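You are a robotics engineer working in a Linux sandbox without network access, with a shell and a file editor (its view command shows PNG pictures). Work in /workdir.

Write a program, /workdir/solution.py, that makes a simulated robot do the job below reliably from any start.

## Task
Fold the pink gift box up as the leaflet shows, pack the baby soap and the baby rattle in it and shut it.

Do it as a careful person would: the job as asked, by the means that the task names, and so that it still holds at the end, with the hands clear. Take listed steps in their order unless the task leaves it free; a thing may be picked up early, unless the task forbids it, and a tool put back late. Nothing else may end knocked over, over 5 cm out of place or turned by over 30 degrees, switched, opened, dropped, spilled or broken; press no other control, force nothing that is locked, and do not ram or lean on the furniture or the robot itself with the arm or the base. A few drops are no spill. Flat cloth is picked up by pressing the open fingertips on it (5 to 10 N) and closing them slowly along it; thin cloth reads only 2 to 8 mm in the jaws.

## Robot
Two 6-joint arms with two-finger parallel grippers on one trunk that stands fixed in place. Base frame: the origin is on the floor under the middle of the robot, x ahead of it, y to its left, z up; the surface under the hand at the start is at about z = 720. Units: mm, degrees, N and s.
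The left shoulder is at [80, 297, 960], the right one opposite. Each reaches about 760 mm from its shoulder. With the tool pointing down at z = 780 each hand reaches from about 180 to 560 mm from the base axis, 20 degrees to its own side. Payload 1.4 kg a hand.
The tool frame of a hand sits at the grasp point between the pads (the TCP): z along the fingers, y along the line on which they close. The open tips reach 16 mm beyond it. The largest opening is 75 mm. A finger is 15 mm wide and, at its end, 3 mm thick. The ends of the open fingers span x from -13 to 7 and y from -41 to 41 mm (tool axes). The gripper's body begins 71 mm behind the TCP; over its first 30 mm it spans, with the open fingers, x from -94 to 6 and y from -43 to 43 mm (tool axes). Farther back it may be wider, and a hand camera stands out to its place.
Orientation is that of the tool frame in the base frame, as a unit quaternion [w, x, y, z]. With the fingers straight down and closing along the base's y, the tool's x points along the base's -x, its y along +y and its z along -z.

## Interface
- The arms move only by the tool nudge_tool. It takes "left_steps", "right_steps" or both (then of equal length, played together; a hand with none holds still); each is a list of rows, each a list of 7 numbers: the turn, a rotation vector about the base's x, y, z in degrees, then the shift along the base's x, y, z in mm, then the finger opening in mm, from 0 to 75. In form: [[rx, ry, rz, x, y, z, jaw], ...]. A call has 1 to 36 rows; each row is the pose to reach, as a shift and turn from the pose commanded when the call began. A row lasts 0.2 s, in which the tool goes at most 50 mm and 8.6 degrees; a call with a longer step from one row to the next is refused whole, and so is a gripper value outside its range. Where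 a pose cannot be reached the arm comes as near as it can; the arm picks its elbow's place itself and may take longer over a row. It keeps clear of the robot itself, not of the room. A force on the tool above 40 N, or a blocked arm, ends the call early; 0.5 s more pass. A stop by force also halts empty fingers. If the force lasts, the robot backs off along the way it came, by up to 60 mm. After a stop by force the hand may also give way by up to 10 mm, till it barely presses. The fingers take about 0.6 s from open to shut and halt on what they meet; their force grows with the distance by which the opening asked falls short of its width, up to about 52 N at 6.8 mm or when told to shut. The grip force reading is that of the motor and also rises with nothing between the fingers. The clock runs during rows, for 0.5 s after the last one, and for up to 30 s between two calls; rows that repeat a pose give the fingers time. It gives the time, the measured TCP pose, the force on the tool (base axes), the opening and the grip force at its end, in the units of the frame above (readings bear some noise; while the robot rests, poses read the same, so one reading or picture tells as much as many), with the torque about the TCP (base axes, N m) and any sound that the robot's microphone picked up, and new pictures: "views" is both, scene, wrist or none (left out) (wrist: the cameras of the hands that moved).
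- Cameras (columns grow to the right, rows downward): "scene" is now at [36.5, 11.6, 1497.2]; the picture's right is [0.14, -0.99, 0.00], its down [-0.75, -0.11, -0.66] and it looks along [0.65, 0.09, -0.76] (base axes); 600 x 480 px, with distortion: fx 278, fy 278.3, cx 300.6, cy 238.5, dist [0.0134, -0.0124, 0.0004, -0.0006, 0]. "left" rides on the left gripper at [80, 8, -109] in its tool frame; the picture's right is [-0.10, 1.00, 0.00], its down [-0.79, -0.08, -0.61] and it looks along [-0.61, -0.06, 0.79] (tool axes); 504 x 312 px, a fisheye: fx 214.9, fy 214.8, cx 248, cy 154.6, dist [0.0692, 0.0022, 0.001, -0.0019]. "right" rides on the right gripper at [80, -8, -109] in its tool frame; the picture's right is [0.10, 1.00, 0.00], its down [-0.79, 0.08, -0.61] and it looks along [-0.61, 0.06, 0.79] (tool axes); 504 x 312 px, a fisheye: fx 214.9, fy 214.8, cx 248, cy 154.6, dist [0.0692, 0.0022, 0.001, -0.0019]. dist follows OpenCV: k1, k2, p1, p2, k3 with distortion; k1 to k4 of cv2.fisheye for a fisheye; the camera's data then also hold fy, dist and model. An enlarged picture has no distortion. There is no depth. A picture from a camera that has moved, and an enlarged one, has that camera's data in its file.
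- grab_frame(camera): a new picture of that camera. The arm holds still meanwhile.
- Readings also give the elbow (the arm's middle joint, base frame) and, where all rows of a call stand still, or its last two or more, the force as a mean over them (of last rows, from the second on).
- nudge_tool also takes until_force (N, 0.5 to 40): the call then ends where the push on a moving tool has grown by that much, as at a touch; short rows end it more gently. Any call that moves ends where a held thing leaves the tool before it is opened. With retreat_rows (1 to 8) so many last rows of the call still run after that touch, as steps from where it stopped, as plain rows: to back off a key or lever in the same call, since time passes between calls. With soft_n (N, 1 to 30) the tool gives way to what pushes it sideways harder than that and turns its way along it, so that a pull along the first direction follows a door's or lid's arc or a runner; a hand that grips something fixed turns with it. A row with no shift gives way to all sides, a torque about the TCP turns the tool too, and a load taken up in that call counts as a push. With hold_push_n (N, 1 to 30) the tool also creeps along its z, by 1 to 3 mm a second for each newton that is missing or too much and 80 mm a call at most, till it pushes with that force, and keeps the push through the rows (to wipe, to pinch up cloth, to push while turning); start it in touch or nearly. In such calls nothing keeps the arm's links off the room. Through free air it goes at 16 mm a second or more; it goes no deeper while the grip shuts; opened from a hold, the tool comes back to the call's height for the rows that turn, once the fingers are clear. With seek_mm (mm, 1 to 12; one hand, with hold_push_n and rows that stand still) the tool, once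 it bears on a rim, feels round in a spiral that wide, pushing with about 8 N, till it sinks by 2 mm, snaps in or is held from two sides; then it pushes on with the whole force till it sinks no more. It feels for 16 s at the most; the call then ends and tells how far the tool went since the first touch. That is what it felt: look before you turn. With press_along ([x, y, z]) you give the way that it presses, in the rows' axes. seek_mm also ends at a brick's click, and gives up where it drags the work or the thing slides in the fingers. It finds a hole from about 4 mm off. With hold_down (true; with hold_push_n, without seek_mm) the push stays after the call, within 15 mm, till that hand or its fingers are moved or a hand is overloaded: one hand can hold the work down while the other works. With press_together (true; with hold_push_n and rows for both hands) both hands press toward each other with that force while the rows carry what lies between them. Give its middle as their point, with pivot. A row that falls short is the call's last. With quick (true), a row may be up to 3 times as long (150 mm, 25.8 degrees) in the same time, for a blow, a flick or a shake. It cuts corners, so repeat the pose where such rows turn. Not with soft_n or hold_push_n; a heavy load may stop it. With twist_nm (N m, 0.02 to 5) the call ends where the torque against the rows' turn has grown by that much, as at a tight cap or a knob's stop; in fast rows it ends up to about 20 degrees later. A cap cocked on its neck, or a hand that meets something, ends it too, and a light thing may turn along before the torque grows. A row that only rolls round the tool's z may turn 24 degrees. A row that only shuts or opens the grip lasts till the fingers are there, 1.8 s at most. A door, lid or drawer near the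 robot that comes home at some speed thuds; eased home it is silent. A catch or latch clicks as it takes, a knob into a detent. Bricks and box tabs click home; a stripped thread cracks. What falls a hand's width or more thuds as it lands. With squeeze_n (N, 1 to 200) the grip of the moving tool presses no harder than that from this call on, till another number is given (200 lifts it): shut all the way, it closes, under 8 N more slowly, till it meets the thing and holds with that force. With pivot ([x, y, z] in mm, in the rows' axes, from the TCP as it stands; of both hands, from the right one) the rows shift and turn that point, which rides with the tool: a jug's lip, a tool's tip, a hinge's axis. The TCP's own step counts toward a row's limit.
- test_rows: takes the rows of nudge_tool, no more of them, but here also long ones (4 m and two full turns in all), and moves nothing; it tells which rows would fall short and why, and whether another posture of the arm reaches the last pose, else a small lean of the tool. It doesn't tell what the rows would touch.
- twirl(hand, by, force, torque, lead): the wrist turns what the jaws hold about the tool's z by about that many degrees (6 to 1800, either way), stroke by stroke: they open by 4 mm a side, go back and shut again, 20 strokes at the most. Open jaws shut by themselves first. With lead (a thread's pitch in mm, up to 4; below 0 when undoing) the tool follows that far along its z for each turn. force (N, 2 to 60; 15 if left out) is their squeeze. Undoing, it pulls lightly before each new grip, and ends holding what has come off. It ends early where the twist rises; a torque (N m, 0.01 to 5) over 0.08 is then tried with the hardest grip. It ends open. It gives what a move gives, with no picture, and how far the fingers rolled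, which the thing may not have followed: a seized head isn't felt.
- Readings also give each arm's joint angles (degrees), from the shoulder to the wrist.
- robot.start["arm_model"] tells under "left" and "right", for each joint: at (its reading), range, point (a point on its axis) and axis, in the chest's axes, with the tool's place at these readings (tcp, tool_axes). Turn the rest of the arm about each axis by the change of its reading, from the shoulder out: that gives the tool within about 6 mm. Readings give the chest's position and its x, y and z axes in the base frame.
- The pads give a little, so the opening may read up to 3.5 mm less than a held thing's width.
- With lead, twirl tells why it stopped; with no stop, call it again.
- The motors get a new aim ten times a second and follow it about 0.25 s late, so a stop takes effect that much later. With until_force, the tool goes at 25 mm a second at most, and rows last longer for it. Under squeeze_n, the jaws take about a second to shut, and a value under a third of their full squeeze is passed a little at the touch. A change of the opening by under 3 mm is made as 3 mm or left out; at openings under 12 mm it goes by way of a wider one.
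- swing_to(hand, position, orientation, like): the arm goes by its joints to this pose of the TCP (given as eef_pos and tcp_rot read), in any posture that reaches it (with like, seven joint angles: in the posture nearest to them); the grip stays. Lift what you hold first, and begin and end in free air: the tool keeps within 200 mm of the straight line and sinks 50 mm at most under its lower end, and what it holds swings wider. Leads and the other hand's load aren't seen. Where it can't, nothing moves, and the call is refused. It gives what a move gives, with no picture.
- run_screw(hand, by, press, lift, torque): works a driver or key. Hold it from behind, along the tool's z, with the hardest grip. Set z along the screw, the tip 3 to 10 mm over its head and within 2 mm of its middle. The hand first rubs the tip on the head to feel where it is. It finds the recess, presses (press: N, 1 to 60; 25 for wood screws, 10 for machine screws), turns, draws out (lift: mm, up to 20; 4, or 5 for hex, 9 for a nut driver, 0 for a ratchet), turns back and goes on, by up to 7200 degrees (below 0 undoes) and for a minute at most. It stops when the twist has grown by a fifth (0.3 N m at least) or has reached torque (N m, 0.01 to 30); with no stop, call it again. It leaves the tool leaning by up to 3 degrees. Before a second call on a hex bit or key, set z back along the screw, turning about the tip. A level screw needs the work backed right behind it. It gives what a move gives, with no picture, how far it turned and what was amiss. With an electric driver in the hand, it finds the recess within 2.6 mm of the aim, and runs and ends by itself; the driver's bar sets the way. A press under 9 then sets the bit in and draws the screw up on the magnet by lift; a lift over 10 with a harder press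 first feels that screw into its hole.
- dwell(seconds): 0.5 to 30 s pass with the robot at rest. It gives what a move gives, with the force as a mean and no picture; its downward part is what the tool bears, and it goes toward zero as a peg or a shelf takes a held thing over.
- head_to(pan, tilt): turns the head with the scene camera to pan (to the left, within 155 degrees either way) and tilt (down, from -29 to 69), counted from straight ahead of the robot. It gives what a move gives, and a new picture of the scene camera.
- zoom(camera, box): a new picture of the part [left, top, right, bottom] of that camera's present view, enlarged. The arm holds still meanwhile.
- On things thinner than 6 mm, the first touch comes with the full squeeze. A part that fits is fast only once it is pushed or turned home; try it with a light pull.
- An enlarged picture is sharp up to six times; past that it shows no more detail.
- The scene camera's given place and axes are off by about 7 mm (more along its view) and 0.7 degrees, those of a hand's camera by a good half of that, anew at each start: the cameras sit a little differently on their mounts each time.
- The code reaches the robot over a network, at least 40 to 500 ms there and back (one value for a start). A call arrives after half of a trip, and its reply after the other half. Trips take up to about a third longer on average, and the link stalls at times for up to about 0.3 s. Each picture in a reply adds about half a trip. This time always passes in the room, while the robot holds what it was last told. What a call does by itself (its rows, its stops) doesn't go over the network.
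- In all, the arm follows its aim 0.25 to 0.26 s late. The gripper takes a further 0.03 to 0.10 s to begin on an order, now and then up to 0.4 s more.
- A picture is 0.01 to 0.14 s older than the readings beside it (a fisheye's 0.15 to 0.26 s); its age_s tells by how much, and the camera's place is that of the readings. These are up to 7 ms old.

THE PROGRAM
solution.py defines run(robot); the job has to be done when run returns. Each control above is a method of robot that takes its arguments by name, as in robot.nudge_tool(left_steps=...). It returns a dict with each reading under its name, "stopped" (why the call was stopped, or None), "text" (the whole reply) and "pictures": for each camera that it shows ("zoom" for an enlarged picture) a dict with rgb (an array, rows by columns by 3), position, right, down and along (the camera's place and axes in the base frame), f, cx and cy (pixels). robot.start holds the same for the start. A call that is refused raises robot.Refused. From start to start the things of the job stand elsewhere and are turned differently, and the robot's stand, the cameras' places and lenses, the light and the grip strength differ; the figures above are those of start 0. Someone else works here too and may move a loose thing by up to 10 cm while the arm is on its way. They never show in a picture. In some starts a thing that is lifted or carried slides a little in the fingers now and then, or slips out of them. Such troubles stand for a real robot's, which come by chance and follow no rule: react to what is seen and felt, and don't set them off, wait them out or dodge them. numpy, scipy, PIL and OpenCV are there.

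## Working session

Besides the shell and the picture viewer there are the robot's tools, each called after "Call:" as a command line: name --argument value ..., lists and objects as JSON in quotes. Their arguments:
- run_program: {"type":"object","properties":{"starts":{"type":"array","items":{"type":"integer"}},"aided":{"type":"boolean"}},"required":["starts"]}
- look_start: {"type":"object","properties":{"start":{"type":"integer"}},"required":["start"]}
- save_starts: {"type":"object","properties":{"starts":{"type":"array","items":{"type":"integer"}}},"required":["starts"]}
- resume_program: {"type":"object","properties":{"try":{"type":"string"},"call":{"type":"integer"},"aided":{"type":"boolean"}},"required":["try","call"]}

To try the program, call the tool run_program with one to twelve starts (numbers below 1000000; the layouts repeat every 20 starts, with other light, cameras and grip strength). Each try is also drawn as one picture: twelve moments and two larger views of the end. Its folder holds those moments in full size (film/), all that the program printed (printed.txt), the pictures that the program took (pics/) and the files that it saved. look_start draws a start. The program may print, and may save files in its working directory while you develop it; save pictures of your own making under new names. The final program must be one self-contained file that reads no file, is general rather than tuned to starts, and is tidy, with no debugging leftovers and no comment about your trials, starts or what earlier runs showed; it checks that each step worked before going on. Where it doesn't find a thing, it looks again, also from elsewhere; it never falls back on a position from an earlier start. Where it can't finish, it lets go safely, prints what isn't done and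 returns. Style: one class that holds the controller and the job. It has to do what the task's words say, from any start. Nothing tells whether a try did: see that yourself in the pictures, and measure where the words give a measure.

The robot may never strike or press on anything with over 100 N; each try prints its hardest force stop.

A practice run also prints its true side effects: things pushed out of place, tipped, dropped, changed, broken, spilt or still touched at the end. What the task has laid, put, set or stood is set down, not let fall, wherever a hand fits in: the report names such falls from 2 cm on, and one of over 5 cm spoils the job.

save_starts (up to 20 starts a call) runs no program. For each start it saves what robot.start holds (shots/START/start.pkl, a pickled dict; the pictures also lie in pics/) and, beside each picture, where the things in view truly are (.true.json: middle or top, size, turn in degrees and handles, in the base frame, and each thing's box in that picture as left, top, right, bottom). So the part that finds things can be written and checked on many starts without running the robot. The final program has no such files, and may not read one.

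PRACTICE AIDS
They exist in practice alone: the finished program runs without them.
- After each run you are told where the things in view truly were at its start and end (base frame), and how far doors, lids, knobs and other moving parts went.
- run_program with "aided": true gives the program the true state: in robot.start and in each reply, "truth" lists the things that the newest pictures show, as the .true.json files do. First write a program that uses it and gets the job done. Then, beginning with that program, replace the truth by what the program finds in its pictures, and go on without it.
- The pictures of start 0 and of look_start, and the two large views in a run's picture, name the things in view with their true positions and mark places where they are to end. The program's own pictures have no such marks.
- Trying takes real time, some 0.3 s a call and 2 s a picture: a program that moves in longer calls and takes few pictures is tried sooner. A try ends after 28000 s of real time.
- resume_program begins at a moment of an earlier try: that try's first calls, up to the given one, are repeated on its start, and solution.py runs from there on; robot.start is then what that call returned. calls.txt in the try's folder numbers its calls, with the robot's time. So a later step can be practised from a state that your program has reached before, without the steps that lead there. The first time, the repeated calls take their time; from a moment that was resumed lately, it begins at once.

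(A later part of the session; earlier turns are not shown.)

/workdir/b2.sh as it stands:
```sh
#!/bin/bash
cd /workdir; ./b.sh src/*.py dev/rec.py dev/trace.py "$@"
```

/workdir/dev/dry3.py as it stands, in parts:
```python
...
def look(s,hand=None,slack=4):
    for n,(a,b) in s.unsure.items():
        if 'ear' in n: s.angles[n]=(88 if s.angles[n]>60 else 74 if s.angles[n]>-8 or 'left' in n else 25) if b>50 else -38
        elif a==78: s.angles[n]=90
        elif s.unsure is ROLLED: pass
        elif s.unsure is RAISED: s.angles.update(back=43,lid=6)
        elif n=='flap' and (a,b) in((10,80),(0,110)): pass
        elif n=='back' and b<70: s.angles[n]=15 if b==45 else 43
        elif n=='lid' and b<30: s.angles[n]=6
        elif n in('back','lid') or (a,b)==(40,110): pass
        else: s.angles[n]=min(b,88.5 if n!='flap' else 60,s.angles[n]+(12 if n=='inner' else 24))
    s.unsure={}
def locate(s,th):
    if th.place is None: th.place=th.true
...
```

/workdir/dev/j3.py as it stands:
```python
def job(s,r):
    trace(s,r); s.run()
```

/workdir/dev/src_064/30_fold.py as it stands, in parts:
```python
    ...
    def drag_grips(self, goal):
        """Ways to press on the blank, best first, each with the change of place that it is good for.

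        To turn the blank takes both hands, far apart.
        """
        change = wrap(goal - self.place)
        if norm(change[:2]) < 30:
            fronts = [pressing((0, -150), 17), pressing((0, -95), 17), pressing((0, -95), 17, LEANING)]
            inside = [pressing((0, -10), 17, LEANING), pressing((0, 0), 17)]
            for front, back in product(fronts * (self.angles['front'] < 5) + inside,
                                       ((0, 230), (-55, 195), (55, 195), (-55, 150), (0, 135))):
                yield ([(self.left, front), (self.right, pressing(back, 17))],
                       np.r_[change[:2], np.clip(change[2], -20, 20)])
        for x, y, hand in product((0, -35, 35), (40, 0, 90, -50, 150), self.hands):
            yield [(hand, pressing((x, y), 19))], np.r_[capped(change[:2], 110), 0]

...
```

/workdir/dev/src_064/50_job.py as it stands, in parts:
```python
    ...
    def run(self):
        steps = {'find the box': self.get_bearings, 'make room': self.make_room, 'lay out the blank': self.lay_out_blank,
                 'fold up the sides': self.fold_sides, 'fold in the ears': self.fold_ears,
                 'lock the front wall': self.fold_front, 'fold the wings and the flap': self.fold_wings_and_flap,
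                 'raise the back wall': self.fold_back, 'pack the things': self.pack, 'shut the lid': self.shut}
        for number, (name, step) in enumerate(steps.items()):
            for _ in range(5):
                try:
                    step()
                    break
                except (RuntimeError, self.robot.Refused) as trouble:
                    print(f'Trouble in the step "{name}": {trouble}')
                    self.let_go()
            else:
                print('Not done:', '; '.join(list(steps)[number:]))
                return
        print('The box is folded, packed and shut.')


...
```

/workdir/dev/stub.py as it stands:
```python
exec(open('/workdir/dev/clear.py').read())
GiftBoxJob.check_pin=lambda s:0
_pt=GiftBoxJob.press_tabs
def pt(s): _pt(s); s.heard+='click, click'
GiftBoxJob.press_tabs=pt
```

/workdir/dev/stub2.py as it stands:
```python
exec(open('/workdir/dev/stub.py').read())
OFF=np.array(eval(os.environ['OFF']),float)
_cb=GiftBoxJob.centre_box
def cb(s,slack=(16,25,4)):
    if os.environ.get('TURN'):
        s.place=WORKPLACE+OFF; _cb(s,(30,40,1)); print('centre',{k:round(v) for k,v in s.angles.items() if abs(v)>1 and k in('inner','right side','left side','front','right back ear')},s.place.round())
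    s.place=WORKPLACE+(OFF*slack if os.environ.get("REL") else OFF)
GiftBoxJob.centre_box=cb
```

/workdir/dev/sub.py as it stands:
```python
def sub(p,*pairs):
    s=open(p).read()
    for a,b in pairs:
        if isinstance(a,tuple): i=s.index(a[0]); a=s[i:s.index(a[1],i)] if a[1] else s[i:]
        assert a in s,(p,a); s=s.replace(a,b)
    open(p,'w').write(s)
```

```bash
cd /workdir; cat > dev/ed1.py <<'EOF'
from sub import sub
sub('/workdir/src/30_fold.py',
 ("product(fronts * (self.angles['front'] < 5) + inside,","product(fronts + inside if self.angles['front'] < 5 else inside,"))
sub('/workdir/src/50_job.py',
 ("except (RuntimeError, self.robot.Refused) as trouble:","except Exception as trouble:"))
sub('/workdir/dev/dry3.py',
 ("    s.unsure={}\ndef locate","    s.unsure={}; s.angles={k:np.float64(v) for k,v in s.angles.items()}\ndef locate"))
EOF
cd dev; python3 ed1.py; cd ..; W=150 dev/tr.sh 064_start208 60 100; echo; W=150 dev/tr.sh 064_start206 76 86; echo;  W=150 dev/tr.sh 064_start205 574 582
```

```text
60 82 touch_down:1404 l [42 -391 9][24 -343 10] j50 g6 F[3 4 1] [301 37 159] 
61 84 touch_down:1405 l [43 -390 0][25 -342 1] j50 g6 F[-1 1 6] [301 37 159] 
62 85 put_down:1441 l [43 -390 1][25 -342 1] j50 g5 F[0 2 5] [301 37 159] 
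63 87 put_down:1443 l [44 -395 0][22 -336 1] j62 g0 F[0 3 8] [301 37 159] 
64 88 put_down:1444 l [40 -399 23][18 -340 23] j62 g0 F[0 0 -3] [301 37 159] 
65 90 put_down:1445 l [44 -395 71][21 -336 72] j62 g0 F[1 0 -2] [301 37 159] 
66 92 carry:1454 l [157 -392 203][130 -321 202] j75 g0 F[0 1 -1] [301 37 159] 
67 FIND locate:1332 baby soap scene True [381.5 390 88 ] err [0 -1 -2] true [399 391 729 90 0]
68 FIND locate:1332 baby rattle scene True [519 -301 174] err [1.4 1 -3 ] true [519 -275 729 177 0]
69 PLAN baby rattle (14, array([0 , -45.2, 19.3]), array([-7.9, -7.9, -89.8]), array([370., -391., 90]), array([0., 0., 32]))
70 96 pick_up:1412 r [-163 263 132][-237 244 131] j75 g0 F[3 2 0] [301 37 159] 
71 98 pick_up:1413 r [-279 218 111][-353 198 112] j75 g0 F[7 2 -1] [301 37 159] 
73 FIND pick_up:1415 baby rattle right True [520 -301 178] err [2.4 1 1 ] true [519 -275 729 177 0]
74 101 pick_up:1418 r [-282 203 64][-331 187 64] j50 g0 F[-1 -1 1] [301 37 159] 
75 102 touch_down:1402 r [-283 202 28][-331 185 27] j50 g0 F[0 0 1] [301 37 159] 
76 104 touch_down:1404 r [-284 200 19][-332 184 19] j50 g0 F[7 4 6] [301 37 159] 
77 105 touch_down:1405 r [-285 200 19][-333 184 19] j50 g0 F[4 3 18] [301 37 159] 
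77 TROUBLE RuntimeError('the fingers have not got down beside the baby rattle') ['make_room:1569', 'carry:1452', 'pick_up:1421']
78 107 let_go:1695 l [164 -390 205][137 -319 205] j75 g0 F[-1 2 -3] [301 37 159] 
79 108 let_go:1695 r [-285 199 19][-334 183 19] j50 g0 F[0 0 7] [301 37 159] 
80 110 let_go:1697 r [-284 205 51][-332 189 50] j50 g0 F[1 -1 -2] [301 37 159] 
81 112 let_go:1698 r [-285 204 112][-334 188 111] j50 g0 F[0 -1 -3] [301 37 159] 
82 113 let_go:1701 l [163 -389 203][136 -318 204] j75 g0 F[3 2 -1] [301 37 159] 
83 116 let_go:1701 r [-138 395 206][-167 465 206] j75 g0 F[-3 0 1] [301 37 159] 
84 FIND locate:1332 baby soap scene True [381.5 390 88 ] err [0 -1 -2] true [399 391 729 90 0]
85 FIND locate:1332 baby rattle scene True [541 -252 174] err [0.9 1 -4 ] true [541 -226 729 178 0]
86 PLAN baby rattle (14, array([0 , -45.2, 19.3]), array([-7.9, -7.9, -89.8]), array([370., -391., 90]), array([0., 0., 32]))
87 121 pick_up:1412 r [-144 220 133][-218 201 132] j75 g0 F[4 3 0] [301 37 159] 
88 124 pick_up:1413 r [-283 164 111][-356 144 112] j75 g0 F[7 4 -1] [301 37 159] 
90 FIND pick_up:1415 baby rattle right True [543 -252 178] err [2.9 1 0 ] true [541 -226 729 178 0]
91 126 pick_up:1418 r [-286 150 64][-334 133 64] j50 g0 F[0 0 2] [301 37 159] 
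92 128 touch_down:1402 r [-287 148 29][-336 131 29] j50 g0 F[-1 0 0] [301 37 159] 
93 129 touch_down:1404 r [-286 148 8][-334 131 7] j50 g0 F[7 5 1] [301 37 159] 
94 130 touch_down:1405 r [-287 147 2][-336 131 2] j50 g0 F[-3 -1 14] [301 37 159] 
95 132 pick_up:1422 r [-286 147 1][-335 131 0] j50 g0 F[0 1 -3] [301 37 159] 
96 135 pick_up:1423 r [-303 141 3][-318 136 3] j14 g14 F[1 1 0] [301 37 159] 
97 136 pick_up:1424 r [-304 140 4][-318 135 4] j14 g14 F[-2 0 0] [301 37 159] 
98 138 pick_up:1427 r [-304 139 14][-319 134 14] j14 g15 F[0 0 -2] [301 37 159] 
99 139 pick_up:1428 r [-303 141 31][-318 136 31] j14 g14 F[-2 -2 -1] [301 37 159] 
100 142 put_down:1438 r [-252 353 32][-258 368 32] j14 g14 F[-5 -1 -2] [301 37 159] 

76 113 hold:954 r [3 40 4][3 45 4] j4 g0 F[-2 2 24] [310 -97 147] 
77 115 drag_blank:987 r [4 42 4][4 46 5] j3 g0 F[-4 11 26] [310 -97 147] 
78 118 drag_blank:987 r [8 22 5][8 26 5] j2 g0 F[-2 14 23] [318 -77 147] 
79 120 drag_blank:987 r [-1 -113 4][-1 -108 3] j4 g1 F[1 7 7] [381 13 147] 
80 122 drag_blank:987 r [-3 -125 4][-3 -121 3] j3 g0 F[-3 1 13] [388 19 146] 
82 125 drag_blank:987 r [6 -107 3][6 -103 2] j3 g0 F[-6 -7 18] [371 9 147] 
83 127 drag_blank:987 r [15 -87 2][15 -83 2] j3 g0 F[-8 -11 23] [353 -2 147] 
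84 128 drag_blank:987 r [26 -61 0][26 -55 0] j4 g3 F[-6 -11 25] [331 -17 148] 
85 130 drag_blank:991 r [30 -47 3][30 -42 4] j3 g0 F[0 1 6] [317 -27 148] 
86 132 drag_blank:994 r [-8 13 75][-8 18 74] j4 g0 F[0 1 -2] [323 -22 148] 

574 996 land:1012 r [-50 194 15][-126 194 10] j75 g0 F[-1 1 2] [377 38 179] 
575 998 land:1013 r [-51 193 0][-126 193 -3] j74 g0 F[2 0 30] [377 38 179] 
576 1004 pinch_up:1021 r [-51 194 1][-125 194 -1] j73 g10 F[-4 -2 23] [377 38 179] wL=0.8 
578 1009 pinch_up:1028 r [-54 190 2][-100 191 35] j56 g0 F[-6 0 17] [375 40 178] wL=26.2 
579 1012 pinch_up:1029 r [-48 195 3][-124 194 12] j75 g0 F[0 -1 -3] [374 40 178] 
582 LOOK fold_up:1074 [1] err [-0.8 -1 -0 ] wL=28(26) 
```

```bash
cd /workdir; ./b2.sh dev/j3.py; python3 dev/dry3.py 2 /workdir/dev/stub.py | egrep -v "'gap'|PLAN" | tail -3; TURN=1 OFF=5,17,-6 python3 dev/dry3.py 4 /workdir/dev/stub2.py | egrep -v "'gap'|PLAN" | tail -12; rm -rf dev/src_065; cp -r src dev/src_065
```

```text
The box is folded, packed and shut.
ok 2 909.3999999999992
centre {'inner': 12, 'right side': 90, 'right back ear': 88, 'left side': 90} [375.  40. 180.]
centre {'inner': 12, 'right side': 90, 'right back ear': 88, 'left side': 90} [375.  40. 180.]
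centre {'front': 90, 'inner': 98, 'right side': 90, 'right back ear': 88, 'left side': 90} [375.  40. 180.]
centre {'front': 90, 'inner': 98, 'right side': 90, 'right back ear': 88, 'left side': 90} [375.  40. 180.]
centre {'front': 90, 'inner': 98, 'right side': 90, 'right back ear': 88, 'left side': 90} [375.  40. 180.]
centre {'front': 90, 'inner': 98, 'right side': 90, 'right back ear': 88, 'left side': 90} [375.  40. 180.]
centre {'front': 90, 'inner': 98, 'right side': 90, 'right back ear': 88, 'left side': 90} [375.  40. 180.]
centre {'front': 90, 'inner': 98, 'right side': 90, 'right back ear': 88, 'left side': 90} [375.  40. 180.]
centre {'front': 90, 'inner': 98, 'right side': 90, 'right back ear': 88, 'left side': 90} [375.  40. 180.]
centre {'front': 90, 'inner': 98, 'right side': 90, 'right back ear': 88, 'left side': 90} [375.  40. 180.]
The box is folded, packed and shut.
ok 4 1114.7000000000003
```

Call:
run_program --starts '[202,206,208,210,212,219,216,213,211,215,217,218]' --aided true

```text
start 202: the program ran to its end; ended at 1671 s after 814 calls; force stops 0; side effects: none; picture: runs/065_start202/film.png
truly, at the start (base frame, mm): pink gift box middle [329.0, 20.0, 721.0], turned 140.0 degrees; baby soap middle [467.0, 253.0, 729.0], turned -118.0 degrees; pink gift box inside top [328.0, 19.0, 723.0], turned 140.0 degrees; baby rattle middle [515.0, -290.0, 729.0], turned -117.0 degrees; pink gift box left back ear middle [356.0, -123.0, 721.0], turned to 0.0 degrees (shut 90.0, open 0.0); pink gift box back wall middle [269.0, -51.0, 721.0], turned to -0.0 degrees (shut 90.0, open 0.0); pink gift box left lid wing middle [289.0, -186.0, 721.0], turned to 0.0 degrees (shut 90.0, open 0.0); pink gift box lid middle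 [213.0, -119.0, 721.0], turned to -0.0 degrees (shut 90.0, open 0.0); pink gift box left side middle [416.0, -52.0, 721.0], turned to -0.0 degrees (shut 90.0, open 0.0); pink gift box lid flap middle [159.0, -183.0, 721.0], turned to 0.0 degrees (shut 90.0, open 0.0); pink gift box right back ear middle [183.0, 22.0, 721.0], turned to 0.0 degrees (shut 90.0, open 0.0); pink gift box right lid wing middle [133.0, -56.0, 721.0], turned to 0.0 degrees (shut 90.0, open 0.0); pink gift box right side middle [242.0, 93.0, 721.0], turned to -0.0 degrees (shut 90.0, open 0.0); pink gift box left front ear middle [475.0, 19.0, 721.0], turned to -0.0 degrees (shut 90.0, open 0.0); pink gift box front wall middle [389.0, 92.0, 721.0], turned to -0.0 degrees (shut 90.0, open 0.0); pink gift box right front ear middle [301.0, 164.0, 721.0], turned to -0.0 degrees (shut 90.0, open 0.0)
truly, at the end (base frame, mm): pink gift box middle [377.0, 33.0, 721.0], turned -180.0 degrees; pink gift box wall top middle [377.0, 96.0, 775.0], turned to 87.4 degrees (shut 90.0, open 0.0); screwdriver middle [630.0, -469.0, 731.0], turned 84.0 degrees; pink gift box right front ear middle [320.0, 96.0, 748.0], turned to 89.6 degrees (shut 90.0, open 0.0); pink gift box front wall middle [377.0, 100.0, 748.0], turned to 89.5 degrees (shut 90.0, open 0.0); pink gift box inner wall middle [377.0, 93.0, 749.0], turned to 91.9 degrees (shut 90.0, open 0.0); pink gift box lid flap middle [377.0, 88.0, 750.0], turned to 86.5 degrees (shut 90.0, open 0.0); screwdriver middle [668.0, 451.0, 733.0], turned 42.0 degrees; pink gift box right side middle [291.0, 33.0, 748.0], turned to 89.9 degrees (shut 90.0, open 0.0); pink gift box right lid wing middle [296.0, 28.0, 754.0], turned to 90.8 degrees (shut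 90.0, open 0.0); pink gift box lid middle [377.0, 26.0, 773.0], turned to 93.3 degrees (shut 90.0, open 0.0); pink gift box right back ear middle [320.0, -31.0, 748.0], turned to 89.5 degrees (shut 90.0, open 0.0); cabinet top panel middle [284.0, -815.0, 740.0], turned -94.0 degrees; pink gift box back wall middle [377.0, -35.0, 748.0], turned to 87.7 degrees (shut 90.0, open 0.0)
truly, parts that move: pink gift box left back ear turns from 90 (shut) to 0 (open) degrees: 0 at the start, -47.6 to 158.8 on the way, 89.5 at the end; pink gift box back wall turns from 90 (shut) to 0 (open) degrees: -0 at the start, -1.1 to 90.5 on the way, 87.7 at the end; pink gift box left lid wing turns from 90 (shut) to 0 (open) degrees: 0 at the start, 0 to 161.4 on the way, 94.4 at the end; pink gift box lid turns from 90 (shut) to 0 (open) degrees: -0 at the start, -0.1 to 93.3 on the way, 93.3 at the end; pink gift box left side turns from 90 (shut) to 0 (open) degrees: -0 at the start, -0 to 151.6 on the way, 89.9 at the end; pink gift box lid flap turns from 90 (shut) to 0 (open) degrees: 0 at the start, 0 to 116.2 on the way, 86.5 at the end; pink gift box right back ear turns from 90 (shut) to 0 (open) degrees: 0 at the start, -47.5 to 166.5 on the way, 89.5 at the end; pink gift box right lid wing turns from 90 (shut) to 0 (open) degrees: 0 at the start, 0 to 156.6 on the way, 90.8 at the end
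NOTE 517 1014.5 stopped in row 8 (left hand): the held thing left the tool; the commanded pose is now the  ['stopped in row 8 (left hand): the held thing left the tool; the commanded pose is now the measured one']
NOTE 519 1017.5 stopped in row 2 (left hand): the held thing left the tool; the commanded pose is now the  ['stopped in row 2 (left hand): the held thing left the tool; the commanded pose is now the measured one']
NOTE 521 1020.7 stopped in row 2 (left hand): the held thing left the tool; the commanded pose is now the  ['stopped in row 2 (left hand): the held thing left the tool; the commanded pose is now the measured one']
NOTE 543 1083.5  ['heard: click, click']
The box is folded, packed and shut.

start 206: the program ran to its end; ended at 1590 s after 838 calls; force stops 1, the hardest at 40 N; side effects: none; picture: runs/065_start206/film.png
truly, at the start (base frame, mm): pink gift box middle [310.0, -97.0, 721.0], turned 147.0 degrees; baby soap middle [534.0, 178.0, 729.0], turned -88.0 degrees; pink gift box inside top [309.0, -99.0, 723.0], turned 147.0 degrees; baby rattle middle [501.0, -343.0, 729.0], turned 97.0 degrees; pink gift box left back ear middle [354.0, -236.0, 721.0], turned to 0.0 degrees (shut 90.0, open 0.0); pink gift box left lid wing middle [294.0, -307.0, 721.0], turned to 0.0 degrees (shut 90.0, open 0.0); pink gift box back wall middle [259.0, -175.0, 721.0], turned to -0.0 degrees (shut 90.0, open 0.0); right pink door pivot pin middle [458.0, 649.0, 866.0], slid to -0.0 (shut 0.0, open 8.0); pink gift box lid middle [211.0, -249.0, 721.0], turned to -0.0 degrees (shut 90.0, open 0.0); pink gift box left side middle [405.0, -159.0, 721.0], turned to -0.0 degrees (shut 90.0, open 0.0); pink gift box lid flap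 middle [165.0, -319.0, 721.0], turned to 0.0 degrees (shut 90.0, open 0.0); pink gift box right back ear middle [164.0, -113.0, 721.0], turned to 0.0 degrees (shut 90.0, open 0.0); pink gift box right lid wing middle [124.0, -196.0, 721.0], turned to 0.0 degrees (shut 90.0, open 0.0); pink gift box left front ear middle [455.0, -81.0, 721.0], turned to -0.0 degrees (shut 90.0, open 0.0); pink gift box front wall middle [361.0, -19.0, 721.0], turned to -0.0 degrees (shut 90.0, open 0.0); pink gift box right side middle [215.0, -36.0, 721.0], turned to -0.0 degrees (shut 90.0, open 0.0)
truly, at the end (base frame, mm): pink gift box middle [371.0, 41.0, 721.0], turned -179.0 degrees; pink gift box wall top middle [370.0, 104.0, 775.0], turned to 87.8 degrees (shut 90.0, open 0.0); screwdriver middle [630.0, -519.0, 731.0], turned 84.0 degrees; pink gift box right front ear middle [314.0, 103.0, 747.0], turned to 89.6 degrees (shut 90.0, open 0.0); pink gift box front wall middle [370.0, 108.0, 748.0], turned to 89.5 degrees (shut 90.0, open 0.0); pink gift box inner wall middle [370.0, 100.0, 749.0], turned to 91.4 degrees (shut 90.0, open 0.0); pink gift box lid flap middle [370.0, 96.0, 749.0], turned to 86.0 degrees (shut 90.0, open 0.0); screwdriver middle [668.0, 401.0, 733.0], turned 42.0 degrees; pink gift box right side middle [285.0, 40.0, 748.0], turned to 91.2 degrees (shut 90.0, open 0.0); pink gift box right lid wing middle [289.0, 35.0, 753.0], turned to 90.1 degrees (shut 90.0, open 0.0); pink gift box lid middle [371.0, 34.0, 773.0], turned to 93.8 degrees (shut 90.0, open 0.0); loose right pink cabinet door middle [642.0, 677.0, 855.0], turned 132.0 degrees; pink gift box right back ear middle [315.0, -23.0, 747.0], turned to 89.5 degrees (shut 90.0, open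 0.0); pink gift box back wall middle [372.0, -27.0, 748.0], turned to 87.7 degrees (shut 90.0, open 0.0)
truly, parts that move: pink gift box left back ear turns from 90 (shut) to 0 (open) degrees: 0 at the start, -61.9 to 158.9 on the way, 89.5 at the end; pink gift box left lid wing turns from 90 (shut) to 0 (open) degrees: 0 at the start, 0 to 160.5 on the way, 93.7 at the end; pink gift box back wall turns from 90 (shut) to 0 (open) degrees: -0 at the start, -1.1 to 90.5 on the way, 87.7 at the end; right pink door pivot pin slides from 0 (shut) to 8 (open) mm: -0 at the start, -0 to -0 on the way, -0 at the end; pink gift box lid turns from 90 (shut) to 0 (open) degrees: -0 at the start, -0.1 to 93.8 on the way, 93.8 at the end; pink gift box left side turns from 90 (shut) to 0 (open) degrees: -0 at the start, -0 to 155.8 on the way, 89.7 at the end; pink gift box lid flap turns from 90 (shut) to 0 (open) degrees: 0 at the start, 0 to 113.6 on the way, 86 at the end; pink gift box right back ear turns from 90 (shut) to 0 (open) degrees: 0 at the start, -53 to 172 on the way, 89.5 at the end
NOTE 82 124.5 stopped in row 3 (right hand): the arm was blocked (hand on something outside); the comman ['stopped in row 3 (right hand): the arm was blocked (hand on something outside); the commanded pose is now the measured one']
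NOTE 280 474.1 stopped in row 20 (left hand): the held thing left the tool; the commanded pose is now the ['stopped in row 20 (left hand): the held thing left the tool; the commanded pose is now the measured one']
NOTE 334 589.0 stopped in row 6 (left hand): the force on the tool passed its limit at 40 N (the readings ['stopped in row 6 (left hand): the force on the tool passed its limit at 40 N (the readings are from after the stop); the commanded pose is now the mea']
Trouble in the step "fold up the sides": stopped in row 6 (left hand): the force on the tool passed its limit at 40 N (the readings are from after the stop); the commanded pose is now the measured one
   at call 334
NOTE 582 1070.6  ['heard: click, click']
The box is folded, packed and shut.

start 208: the program ran to its end; ended at 1361 s after 796 calls; force stops 0; side effects: none; picture: runs/065_start208/film.png
truly, at the start (base frame, mm): pink gift box middle [301.0, 37.0, 721.0], turned 159.0 degrees; baby soap middle [496.0, 259.0, 729.0], turned 179.0 degrees; pink gift box inside top [300.0, 36.0, 723.0], turned 159.0 degrees; baby rattle middle [519.0, -275.0, 729.0], turned 177.0 degrees; screwdriver middle [580.0, -419.0, 731.0], turned 84.0 degrees; cabinet top panel middle [234.0, -765.0, 740.0], turned -94.0 degrees; right pink door pivot pin middle [408.0, 749.0, 866.0], slid to -0.0 (shut 0.0, open 8.0); pink gift box lid flap middle [207.0, -210.0, 721.0], turned to 0.0 degrees (shut 90.0, open 0.0); pink gift box left lid wing middle [330.0, -171.0, 721.0], turned to 0.0 degrees (shut 90.0, open 0.0); pink gift box inner wall middle [355.0, 180.0, 721.0], turned to 0.0 degrees (shut 90.0, open 0.0); pink gift box right front ear middle [228.0, 164.0, 721.0], turned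 to -0.0 degrees (shut 90.0, open 0.0); pink gift box wall top middle [345.0, 152.0, 721.0], turned to -0.0 degrees (shut 90.0, open 0.0); screwdriver middle [618.0, 501.0, 733.0], turned 42.0 degrees; pink gift box front wall middle [334.0, 124.0, 721.0], turned to -0.0 degrees (shut 90.0, open 0.0); pink gift box lid middle [236.0, -132.0, 721.0], turned to -0.0 degrees (shut 90.0, open 0.0)
truly, at the end (base frame, mm): pink gift box middle [383.0, 39.0, 721.0], turned 179.0 degrees; screwdriver middle [580.0, -419.0, 731.0], turned 84.0 degrees; pink gift box wall top middle [384.0, 103.0, 775.0], turned to 88.9 degrees (shut 90.0, open 0.0); pink gift box right front ear middle [328.0, 104.0, 748.0], turned to 89.6 degrees (shut 90.0, open 0.0); pink gift box front wall middle [385.0, 106.0, 748.0], turned to 89.5 degrees (shut 90.0, open 0.0); screwdriver middle [618.0, 501.0, 733.0], turned 42.0 degrees; pink gift box inner wall middle [384.0, 99.0, 749.0], turned to 90.3 degrees (shut 90.0, open 0.0); pink gift box lid flap middle [384.0, 94.0, 751.0], turned to 86.6 degrees (shut 90.0, open 0.0); cabinet top panel middle [234.0, -765.0, 740.0], turned -94.0 degrees; pink gift box right side middle [297.0, 41.0, 748.0], turned to 90.6 degrees (shut 90.0, open 0.0); pink gift box right lid wing middle [301.0, 37.0, 754.0], turned to 90.5 degrees (shut 90.0, open 0.0); pink gift box lid middle [383.0, 32.0, 774.0], turned to 93.1 degrees (shut 90.0, open 0.0); pink gift box right back ear middle [325.0, -23.0, 748.0], turned to 89.5 degrees (shut 90.0, open 0.0); pink gift box back wall middle [381.0, -28.0, 748.0], turned to 87.7 degrees (shut 90.0, open 0.0)
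truly, parts that move: right pink door pivot pin slides from 0 (shut) to 8 (open) mm: -0 at the start, -0 to -0 on the way, -0 at the end; pink gift box lid flap turns from 90 (shut) to 0 (open) degrees: 0 at the start, 0 to 114.8 on the way, 86.6 at the end; pink gift box left lid wing turns from 90 (shut) to 0 (open) degrees: 0 at the start, 0 to 163.2 on the way, 95.3 at the end; pink gift box inner wall turns from 90 (shut) to 0 (open) degrees: 0 at the start, 0 to 109.7 on the way, 90.3 at the end; pink gift box right front ear turns from 90 (shut) to 0 (open) degrees: -0 at the start, -53.3 to 170.5 on the way, 89.6 at the end; pink gift box wall top turns from 90 (shut) to 0 (open) degrees: -0 at the start, -0.1 to 97.8 on the way, 88.9 at the end; pink gift box front wall turns from 90 (shut) to 0 (open) degrees: -0 at the start, -0.1 to 90.6 on the way, 89.5 at the end; pink gift box lid turns from 90 (shut) to 0 (open) degrees: -0 at the start, -0.2 to 93.2 on the way, 93.1 at the end
NOTE 257 384.7 stopped in row 20 (left hand): the held thing left the tool; the commanded pose is now the ['stopped in row 20 (left hand): the held thing left the tool; the commanded pose is now the measured one']
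NOTE 288 441.1 stopped in row 10 (left hand): the arm was blocked (hand on something outside); the comman ['stopped in row 10 (left hand): the arm was blocked (hand on something outside); the commanded pose is now the measured one']
NOTE 289 442.8 stopped in row 3 (left hand): the arm was blocked (hand on something outside); the command ['stopped in row 3 (left hand): the arm was blocked (hand on something outside); the commanded pose is now the measured one']
NOTE 540 880.9  ['heard: click, click']
The box is folded, packed and shut.

start 210: the program ran to its end; ended at 1406 s after 842 calls; force stops 0; side effects: none; picture: runs/065_start210/film.png
truly, at the start (base frame, mm): pink gift box middle [317.0, -33.0, 721.0], turned 154.0 degrees; baby soap middle [483.0, 182.0, 729.0], turned -50.0 degrees; pink gift box inside top [316.0, -34.0, 723.0], turned 154.0 degrees; baby rattle middle [501.0, -366.0, 729.0], turned 30.0 degrees; screwdriver middle [580.0, -519.0, 731.0], turned 84.0 degrees; pink gift box lid flap middle [201.0, -271.0, 721.0], turned to 0.0 degrees (shut 90.0, open 0.0); cabinet top panel middle [234.0, -865.0, 740.0], turned -94.0 degrees; pink gift box left lid wing middle [328.0, -243.0, 721.0], turned to 0.0 degrees (shut 90.0, open 0.0); screwdriver middle [618.0, 401.0, 733.0], turned 42.0 degrees; loose right pink cabinet door middle [592.0, 677.0, 855.0], turned 132.0 degrees; pink gift box lid middle [238.0, -196.0, 721.0], turned to -0.0 degrees (shut 90.0, open 0.0); pink gift box right front ear middle [255.0, 100.0, 721.0], turned to -0.0 degrees (shut 90.0, open 0.0); pink gift box inner wall middle [383.0, 105.0, 721.0], turned to 0.0 degrees (shut 90.0, open 0.0); pink gift box wall top middle [370.0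, 78.0, 721.0], turned to -0.0 degrees (shut 90.0, open 0.0)
truly, at the end (base frame, mm): pink gift box middle [375.0, 37.0, 721.0], turned -180.0 degrees; screwdriver middle [580.0, -519.0, 731.0], turned 84.0 degrees; screwdriver middle [618.0, 401.0, 733.0], turned 42.0 degrees; pink gift box wall top middle [374.0, 100.0, 775.0], turned to 89.0 degrees (shut 90.0, open 0.0); pink gift box right front ear middle [318.0, 100.0, 747.0], turned to 89.6 degrees (shut 90.0, open 0.0); pink gift box front wall middle [374.0, 104.0, 748.0], turned to 89.5 degrees (shut 90.0, open 0.0); pink gift box inner wall middle [374.0, 96.0, 748.0], turned to 90.3 degrees (shut 90.0, open 0.0); pink gift box lid flap middle [375.0, 92.0, 749.0], turned to 85.8 degrees (shut 90.0, open 0.0); loose right pink cabinet door middle [592.0, 677.0, 855.0], turned 132.0 degrees; pink gift box right side middle [289.0, 36.0, 748.0], turned to 91.4 degrees (shut 90.0, open 0.0); pink gift box right lid wing middle [293.0, 32.0, 753.0], turned to 91.4 degrees (shut 90.0, open 0.0); pink gift box lid middle [375.0, 30.0, 773.0], turned to 93.9 degrees (shut 90.0, open 0.0); pink gift box right back ear middle [319.0, -27.0, 747.0], turned to 89.5 degrees (shut 90.0, open 0.0); gift box leaflet middle [674.0, -246.0, 853.0], turned -88.0 degrees; pink gift box back wall middle [375.0, -31.0, 748.0], turned to 87.7 degrees (shut 90.0, open 0.0)
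truly, parts that move: pink gift box lid flap turns from 90 (shut) to 0 (open) degrees: 0 at the start, 0 to 112.4 on the way, 85.8 at the end; pink gift box left lid wing turns from 90 (shut) to 0 (open) degrees: 0 at the start, 0 to 160 on the way, 92.2 at the end; pink gift box lid turns from 90 (shut) to 0 (open) degrees: -0 at the start, -0.1 to 93.9 on the way, 93.9 at the end; pink gift box right front ear turns from 90 (shut) to 0 (open) degrees: -0 at the start, -70.4 to 172 on the way, 89.6 at the end; pink gift box inner wall turns from 90 (shut) to 0 (open) degrees: 0 at the start, 0 to 110 on the way, 90.3 at the end; pink gift box wall top turns from 90 (shut) to 0 (open) degrees: -0 at the start, -0.1 to 96.2 on the way, 89 at the end; pink gift box front wall turns from 90 (shut) to 0 (open) degrees: -0 at the start, -0 to 90.6 on the way, 89.5 at the end; pink gift box left back ear turns from 90 (shut) to 0 (open) degrees: 0 at the start, -67.2 to 159.3 on the way, 89.5 at the end
NOTE 338 521.6 stopped in row 10 (left hand): the arm was blocked (hand on something outside); the comman ['stopped in row 10 (left hand): the arm was blocked (hand on something outside); the commanded pose is now the measured one']
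NOTE 352 541.3 stopped in row 17 (left hand): the arm was blocked (hand on something outside); the comman ['stopped in row 17 (left hand): the arm was blocked (hand on something outside); the commanded pose is now the measured one']
NOTE 578 928.1  ['heard: click, click']
The box is folded, packed and shut.

start 212: the program ran to its end; ended at 1382 s after 827 calls; force stops 0; side effects: none; picture: runs/065_start212/film.png
truly, at the start (base frame, mm): pink gift box middle [295.0, 79.0, 721.0], turned 164.0 degrees; baby soap middle [489.0, 280.0, 729.0], turned -173.0 degrees; pink gift box inside top [295.0, 78.0, 723.0], turned 164.0 degrees; baby rattle middle [484.0, -260.0, 729.0], turned 157.0 degrees; pink gift box left lid wing middle [342.0, -126.0, 721.0], turned to 0.0 degrees (shut 90.0, open 0.0); pink gift box left back ear middle [378.0, -41.0, 721.0], turned to 0.0 degrees (shut 90.0, open 0.0); pink gift box lid middle [245.0, -95.0, 721.0], turned to -0.0 degrees (shut 90.0, open 0.0); pink gift box back wall middle [269.0, -10.0, 721.0], turned to -0.0 degrees (shut 90.0, open 0.0); pink gift box lid flap middle [222.0, -175.0, 721.0], turned to 0.0 degrees (shut 90.0, open 0.0); pink gift box left side middle [404.0, 48.0, 721.0], turned to -0.0 degrees (shut 90.0, open 0.0); pink gift box right lid wing middle [146.0, -69.0, 721.0], turned to 0.0 degrees (shut 90.0, open 0.0); pink gift box right back ear middle [161.0, 22.0, 721.0], turned to 0.0 degrees (shut 90.0, open 0.0); pink gift box right side middle [187.0, 111.0, 721.0], turned to -0.0 degrees (shut 90.0, open 0.0); pink gift box left front ear middle [430.0, 137.0, 721.0], turned to -0.0 degrees (shut 90.0, open 0.0); pink gift box front wall middle [321.0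, 169.0, 721.0], turned to -0.0 degrees (shut 90.0, open 0.0); pink gift box wall top middle [330.0, 198.0, 721.0], turned to -0.0 degrees (shut 90.0, open 0.0)
truly, at the end (base frame, mm): pink gift box middle [384.0, 39.0, 721.0], turned 178.0 degrees; screwdriver middle [580.0, -419.0, 731.0], turned 84.0 degrees; pink gift box wall top middle [386.0, 102.0, 775.0], turned to 88.3 degrees (shut 90.0, open 0.0); pink gift box right front ear middle [329.0, 104.0, 748.0], turned to 89.6 degrees (shut 90.0, open 0.0); pink gift box front wall middle [386.0, 106.0, 748.0], turned to 89.5 degrees (shut 90.0, open 0.0); screwdriver middle [618.0, 501.0, 733.0], turned 42.0 degrees; pink gift box inner wall middle [386.0, 98.0, 749.0], turned to 90.9 degrees (shut 90.0, open 0.0); pink gift box lid flap middle [386.0, 94.0, 749.0], turned to 85.9 degrees (shut 90.0, open 0.0); cabinet top panel middle [233.0, -767.0, 740.0], turned -94.0 degrees; pink gift box right side middle [297.0, 42.0, 748.0], turned to 89.7 degrees (shut 90.0, open 0.0); pink gift box right lid wing middle [302.0, 37.0, 753.0], turned to 92.0 degrees (shut 90.0, open 0.0); pink gift box lid middle [383.0, 32.0, 773.0], turned to 93.9 degrees (shut 90.0, open 0.0); pink gift box right back ear middle [324.0, -23.0, 748.0], turned to 89.5 degrees (shut 90.0, open 0.0); pink gift box back wall middle [381.0, -29.0, 748.0], turned to 87.7 degrees (shut 90.0, open 0.0)
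truly, parts that move: pink gift box left lid wing turns from 90 (shut) to 0 (open) degrees: 0 at the start, 0 to 160.5 on the way, 93.2 at the end; pink gift box left back ear turns from 90 (shut) to 0 (open) degrees: 0 at the start, -66.3 to 162.7 on the way, 89.5 at the end; pink gift box lid turns from 90 (shut) to 0 (open) degrees: -0 at the start, -0.2 to 93.9 on the way, 93.9 at the end; pink gift box back wall turns from 90 (shut) to 0 (open) degrees: -0 at the start, -1.3 to 90.5 on the way, 87.7 at the end; pink gift box lid flap turns from 90 (shut) to 0 (open) degrees: 0 at the start, 0 to 115.4 on the way, 85.9 at the end; pink gift box left side turns from 90 (shut) to 0 (open) degrees: -0 at the start, -0 to 157.2 on the way, 89.7 at the end; pink gift box right lid wing turns from 90 (shut) to 0 (open) degrees: 0 at the start, 0 to 158 on the way, 92 at the end; pink gift box right back ear turns from 90 (shut) to 0 (open) degrees: 0 at the start, -72.8 to 172 on the way, 89.5 at the end
NOTE 529 845.4 stopped in row 2 (left hand): the held thing left the tool; the commanded pose is now the  ['stopped in row 2 (left hand): the held thing left the tool; the commanded pose is now the measured one']
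NOTE 547 890.8  ['heard: click, click']
Trouble in the step "pack the things": the baby rattle is not between the fingers
   at call 747
The box is folded, packed and shut.

start 219: the program ran to its end; ended at 1759 s after 814 calls; force stops 1, the hardest at 40 N; side effects: none; picture: runs/065_start219/film.png
truly, at the start (base frame, mm): pink gift box middle [283.0, -50.0, 721.0], turned -154.0 degrees; baby soap middle [483.0, 104.0, 729.0], turned -37.0 degrees; pink gift box inside top [284.0, -52.0, 723.0], turned -154.0 degrees; baby rattle middle [494.0, -437.0, 729.0], turned 141.0 degrees; right pink door pivot pin middle [408.0, 600.0, 866.0], slid to -0.0 (shut 0.0, open 8.0); screwdriver middle [580.0, -568.0, 731.0], turned 84.0 degrees; screwdriver middle [618.0, 351.0, 733.0], turned 42.0 degrees; loose right pink cabinet door middle [592.0, 627.0, 855.0], turned 132.0 degrees; cabinet top panel middle [234.0, -915.0, 740.0], turned -94.0 degrees; pink gift box right lid wing middle [274.0, -261.0, 721.0], turned to 0.0 degrees (shut 90.0, open 0.0); pink gift box lid flap middle [401.0, -287.0, 721.0], turned to 0.0 degrees (shut 90.0, open 0.0); pink gift box left front ear middle [344.0, 83.0, 721.0], turned to -0.0 degrees (shut 90.0, open 0.0); pink gift box inner wall middle [216.0, 86.0, 721.0], turned to -0.0 degrees (shut 90.0, open 0.0); pink gift box wall top middle [229.0, 60.0, 721.0], turned to -0.0 degrees (shut 90.0, open 0.0); pink gift box front wall middle [242.0, 33.0, 721.0], turned to -0.0 degrees (shut 90.0, open 0.0); pink gift box lid middle [364.0, -213.0, 721.0], turned to -0.0 degrees (shut 90.0, open 0.0)
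truly, at the end (base frame, mm): pink gift box middle [376.0, 40.0, 721.0], turned 180.0 degrees; screwdriver middle [580.0, -568.0, 731.0], turned 84.0 degrees; loose right pink cabinet door middle [592.0, 627.0, 855.0], turned 132.0 degrees; pink gift box wall top middle [376.0, 103.0, 775.0], turned to 89.8 degrees (shut 90.0, open 0.0); screwdriver middle [618.0, 351.0, 733.0], turned 42.0 degrees; pink gift box right front ear middle [319.0, 103.0, 748.0], turned to 89.6 degrees (shut 90.0, open 0.0); pink gift box front wall middle [376.0, 106.0, 748.0], turned to 89.5 degrees (shut 90.0, open 0.0); pink gift box inner wall middle [376.0, 99.0, 748.0], turned to 89.5 degrees (shut 90.0, open 0.0); pink gift box lid flap middle [376.0, 95.0, 748.0], turned to 85.6 degrees (shut 90.0, open 0.0); pink gift box right side middle [289.0, 40.0, 748.0], turned to 90.1 degrees (shut 90.0, open 0.0); gift box leaflet middle [683.0, -293.0, 853.0], turned -85.0 degrees; pink gift box right lid wing middle [294.0, 35.0, 753.0], turned to 92.2 degrees (shut 90.0, open 0.0); pink gift box lid middle [376.0, 32.0, 772.0], turned to 94.2 degrees (shut 90.0, open 0.0); loose left teal cabinet door middle [644.0, 610.0, 750.0], turned 117.0 degrees; pink gift box right back ear middle [318.0, -24.0, 748.0], turned to 89.5 degrees (shut 90.0, open 0.0); pink gift box back wall middle [376.0, -28.0, 748.0], turned to 87.7 degrees (shut 90.0, open 0.0)
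truly, parts that move: right pink door pivot pin slides from 0 (shut) to 8 (open) mm: -0 at the start, -0 to -0 on the way, -0 at the end; pink gift box right lid wing turns from 90 (shut) to 0 (open) degrees: 0 at the start, 0 to 157.8 on the way, 92.2 at the end; pink gift box lid flap turns from 90 (shut) to 0 (open) degrees: 0 at the start, 0 to 114 on the way, 85.6 at the end; pink gift box left front ear turns from 90 (shut) to 0 (open) degrees: -0 at the start, -68.6 to 158.3 on the way, 89.6 at the end; pink gift box inner wall turns from 90 (shut) to 0 (open) degrees: -0 at the start, -0 to 109.3 on the way, 89.5 at the end; pink gift box wall top turns from 90 (shut) to 0 (open) degrees: -0 at the start, -0.1 to 96.2 on the way, 89.8 at the end; pink gift box front wall turns from 90 (shut) to 0 (open) degrees: -0 at the start, -0.1 to 90.6 on the way, 89.5 at the end; pink gift box lid turns from 90 (shut) to 0 (open) degrees: -0 at the start, -0.1 to 94.2 on the way, 94.2 at the end
NOTE 281 558.4 stopped in row 8 (left hand): the force on the tool passed its limit at 40 N (the readings ['stopped in row 8 (left hand): the force on the tool passed its limit at 40 N (the readings are from after the stop); the commanded pose is now the mea']
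Trouble in the step "fold up the sides": stopped in row 8 (left hand): the force on the tool passed its limit at 40 N (the readings are from after the stop); the commanded pose is now the measured one
   at call 281
NOTE 334 674.5 stopped in row 20 (left hand): the arm was blocked (hand on something outside); the comman ['stopped in row 20 (left hand): the arm was blocked (hand on something outside); the commanded pose is now the measured one']
NOTE 521 1072.8 stopped in row 2 (left hand): the held thing left the tool; the commanded pose is now the  ['stopped in row 2 (left hand): the held thing left the tool; the commanded pose is now the measured one']
NOTE 543 1139.9  ['heard: click, click']
The box is folded, packed and shut.

start 216: the program ran to its end; ended at 1510 s after 902 calls; force stops 0; side effects: none; picture: runs/065_start216/film.png
truly, at the start (base frame, mm): pink gift box middle [306.0, 33.0, 721.0], turned 162.0 degrees; baby soap middle [462.0, 365.0, 729.0], turned -127.0 degrees; pink gift box inside top [305.0, 31.0, 723.0], turned 162.0 degrees; baby rattle middle [489.0, -197.0, 729.0], turned 134.0 degrees; pink gift box inner wall middle [354.0, 177.0, 721.0], turned to -0.0 degrees (shut 90.0, open 0.0); pink gift box wall top middle [345.0, 150.0, 721.0], turned to -0.0 degrees (shut 90.0, open 0.0); pink gift box front wall middle [335.0, 121.0, 721.0], turned to -0.0 degrees (shut 90.0, open 0.0); pink gift box right front ear middle [228.0, 156.0, 721.0], turned to -0.0 degrees (shut 90.0, open 0.0); pink gift box left front ear middle [442.0, 85.0, 721.0], turned to -0.0 degrees (shut 90.0, open 0.0); pink gift box right side middle [198.0, 68.0, 721.0], turned to -0.0 degrees (shut 90.0, open 0.0); pink gift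 box lid flap middle [222.0, -218.0, 721.0], turned to 0.0 degrees (shut 90.0, open 0.0); pink gift box left side middle [413.0, -3.0, 721.0], turned to -0.0 degrees (shut 90.0, open 0.0); cabinet top panel middle [284.0, -715.0, 740.0], turned -94.0 degrees; pink gift box left lid wing middle [344.0, -174.0, 721.0], turned to 0.0 degrees (shut 90.0, open 0.0); pink gift box back wall middle [276.0, -56.0, 721.0], turned to -0.0 degrees (shut 90.0, open 0.0); pink gift box right back ear middle [169.0, -19.0, 721.0], turned to 0.0 degrees (shut 90.0, open 0.0)
truly, at the end (base frame, mm): pink gift box middle [380.0, 41.0, 721.0], turned -180.0 degrees; cabinet top panel middle [284.0, -715.0, 740.0], turned -94.0 degrees; screwdriver middle [630.0, -369.0, 731.0], turned 84.0 degrees; pink gift box wall top middle [379.0, 105.0, 774.0], turned to 91.8 degrees (shut 90.0, open 0.0); pink gift box front wall middle [379.0, 108.0, 748.0], turned to 89.5 degrees (shut 90.0, open 0.0); pink gift box inner wall middle [379.0, 101.0, 748.0], turned to 87.4 degrees (shut 90.0, open 0.0); pink gift box lid flap middle [379.0, 96.0, 749.0], turned to 86.0 degrees (shut 90.0, open 0.0); pink gift box right side middle [294.0, 41.0, 748.0], turned to 91.4 degrees (shut 90.0, open 0.0); pink gift box right lid wing middle [298.0, 36.0, 753.0], turned to 90.9 degrees (shut 90.0, open 0.0); pink gift box lid middle [380.0, 34.0, 773.0], turned to 93.8 degrees (shut 90.0, open 0.0); screwdriver middle [668.0, 551.0, 733.0], turned 42.0 degrees; pink gift box right back ear middle [324.0, -23.0, 747.0], turned to 89.5 degrees (shut 90.0, open 0.0); pink gift box back wall middle [380.0, -26.0, 748.0], turned to 87.7 degrees (shut 90.0, open 0.0)
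truly, parts that move: pink gift box inner wall turns from 90 (shut) to 0 (open) degrees: -0 at the start, -0 to 110 on the way, 87.4 at the end; pink gift box wall top turns from 90 (shut) to 0 (open) degrees: -0 at the start, -0.1 to 96.9 on the way, 91.8 at the end; pink gift box front wall turns from 90 (shut) to 0 (open) degrees: -0 at the start, -0.1 to 90.6 on the way, 89.5 at the end; pink gift box right front ear turns from 90 (shut) to 0 (open) degrees: -0 at the start, -63.3 to 170.9 on the way, 89.6 at the end; pink gift box left front ear turns from 90 (shut) to 0 (open) degrees: -0 at the start, -61.2 to 168.6 on the way, 89.6 at the end; pink gift box right side turns from 90 (shut) to 0 (open) degrees: -0 at the start, -0 to 156.2 on the way, 91.4 at the end; pink gift box lid flap turns from 90 (shut) to 0 (open) degrees: 0 at the start, 0 to 111.9 on the way, 86 at the end; pink gift box left side turns from 90 (shut) to 0 (open) degrees: -0 at the start, -0.1 to 155.7 on the way, 90 at the end
omman ['stopped in row 10 (left hand): the arm was blocked (hand on something outside); the commanded pose is now the measured one']
NOTE 303 473.4 stopped in row 3 (left hand): the arm was blocked (hand on something outside); the command ['stopped in row 3 (left hand): the arm was blocked (hand on something outside); the commanded pose is now the measured one']
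NOTE 325 510.2 stopped in row 10 (left hand): the arm was blocked (hand on something outside); the comman ['stopped in row 10 (left hand): the arm was blocked (hand on something outside); the commanded pose is now the measured one']
NOTE 326 511.9 stopped in row 3 (left hand): the arm was blocked (hand on something outside); the command ['stopped in row 3 (left hand): the arm was blocked (hand on something outside); the commanded pose is now the measured one']
NOTE 340 535.9 stopped in row 10 (left hand): the arm was blocked (hand on something outside); the comman ['stopped in row 10 (left hand): the arm was blocked (hand on something outside); the commanded pose is now the measured one']
NOTE 341 537.5 stopped in row 3 (left hand): the arm was blocked (hand on something outside); the command ['stopped in row 3 (left hand): the arm was blocked (hand on something outside); the commanded pose is now the measured one']
NOTE 369 587.3 stopped in row 20 (left hand): the arm was blocked (hand on something outside); the comman ['stopped in row 20 (left hand): the arm was blocked (hand on something outside); the commanded pose is now the measured one']
NOTE 605 966.7 stopped in row 4 (left hand): the held thing left the tool; the commanded pose is now the  ['stopped in row 4 (left hand): the held thing left the tool; the commanded pose is now the measured one']
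NOTE 606 967.8 stopped in row 1 (left hand): the held thing left the tool; the commanded pose is now the  ['stopped in row 1 (left hand): the held thing left the tool; the commanded pose is now the measured one']
NOTE 623 1011.8  ['heard: click, click']
NOTE 685 1129.6 stopped in row 10 (right hand): the arm was blocked (hand on something outside); the comma ['stopped in row 10 (right hand): the arm was blocked (hand on something outside); the commanded pose is now the measured one']
NOTE 686 1131.3 stopped in row 3 (right hand): the arm was blocked (hand on something outside); the comman ['stopped in row 3 (right hand): the arm was blocked (hand on something outside); the commanded pose is now the measured one']
The box is folded, packed and shut.

start 213: the program ran to its end; ended at 1422 s after 822 calls; force stops 0; side effects: none; picture: runs/065_start213/film.png
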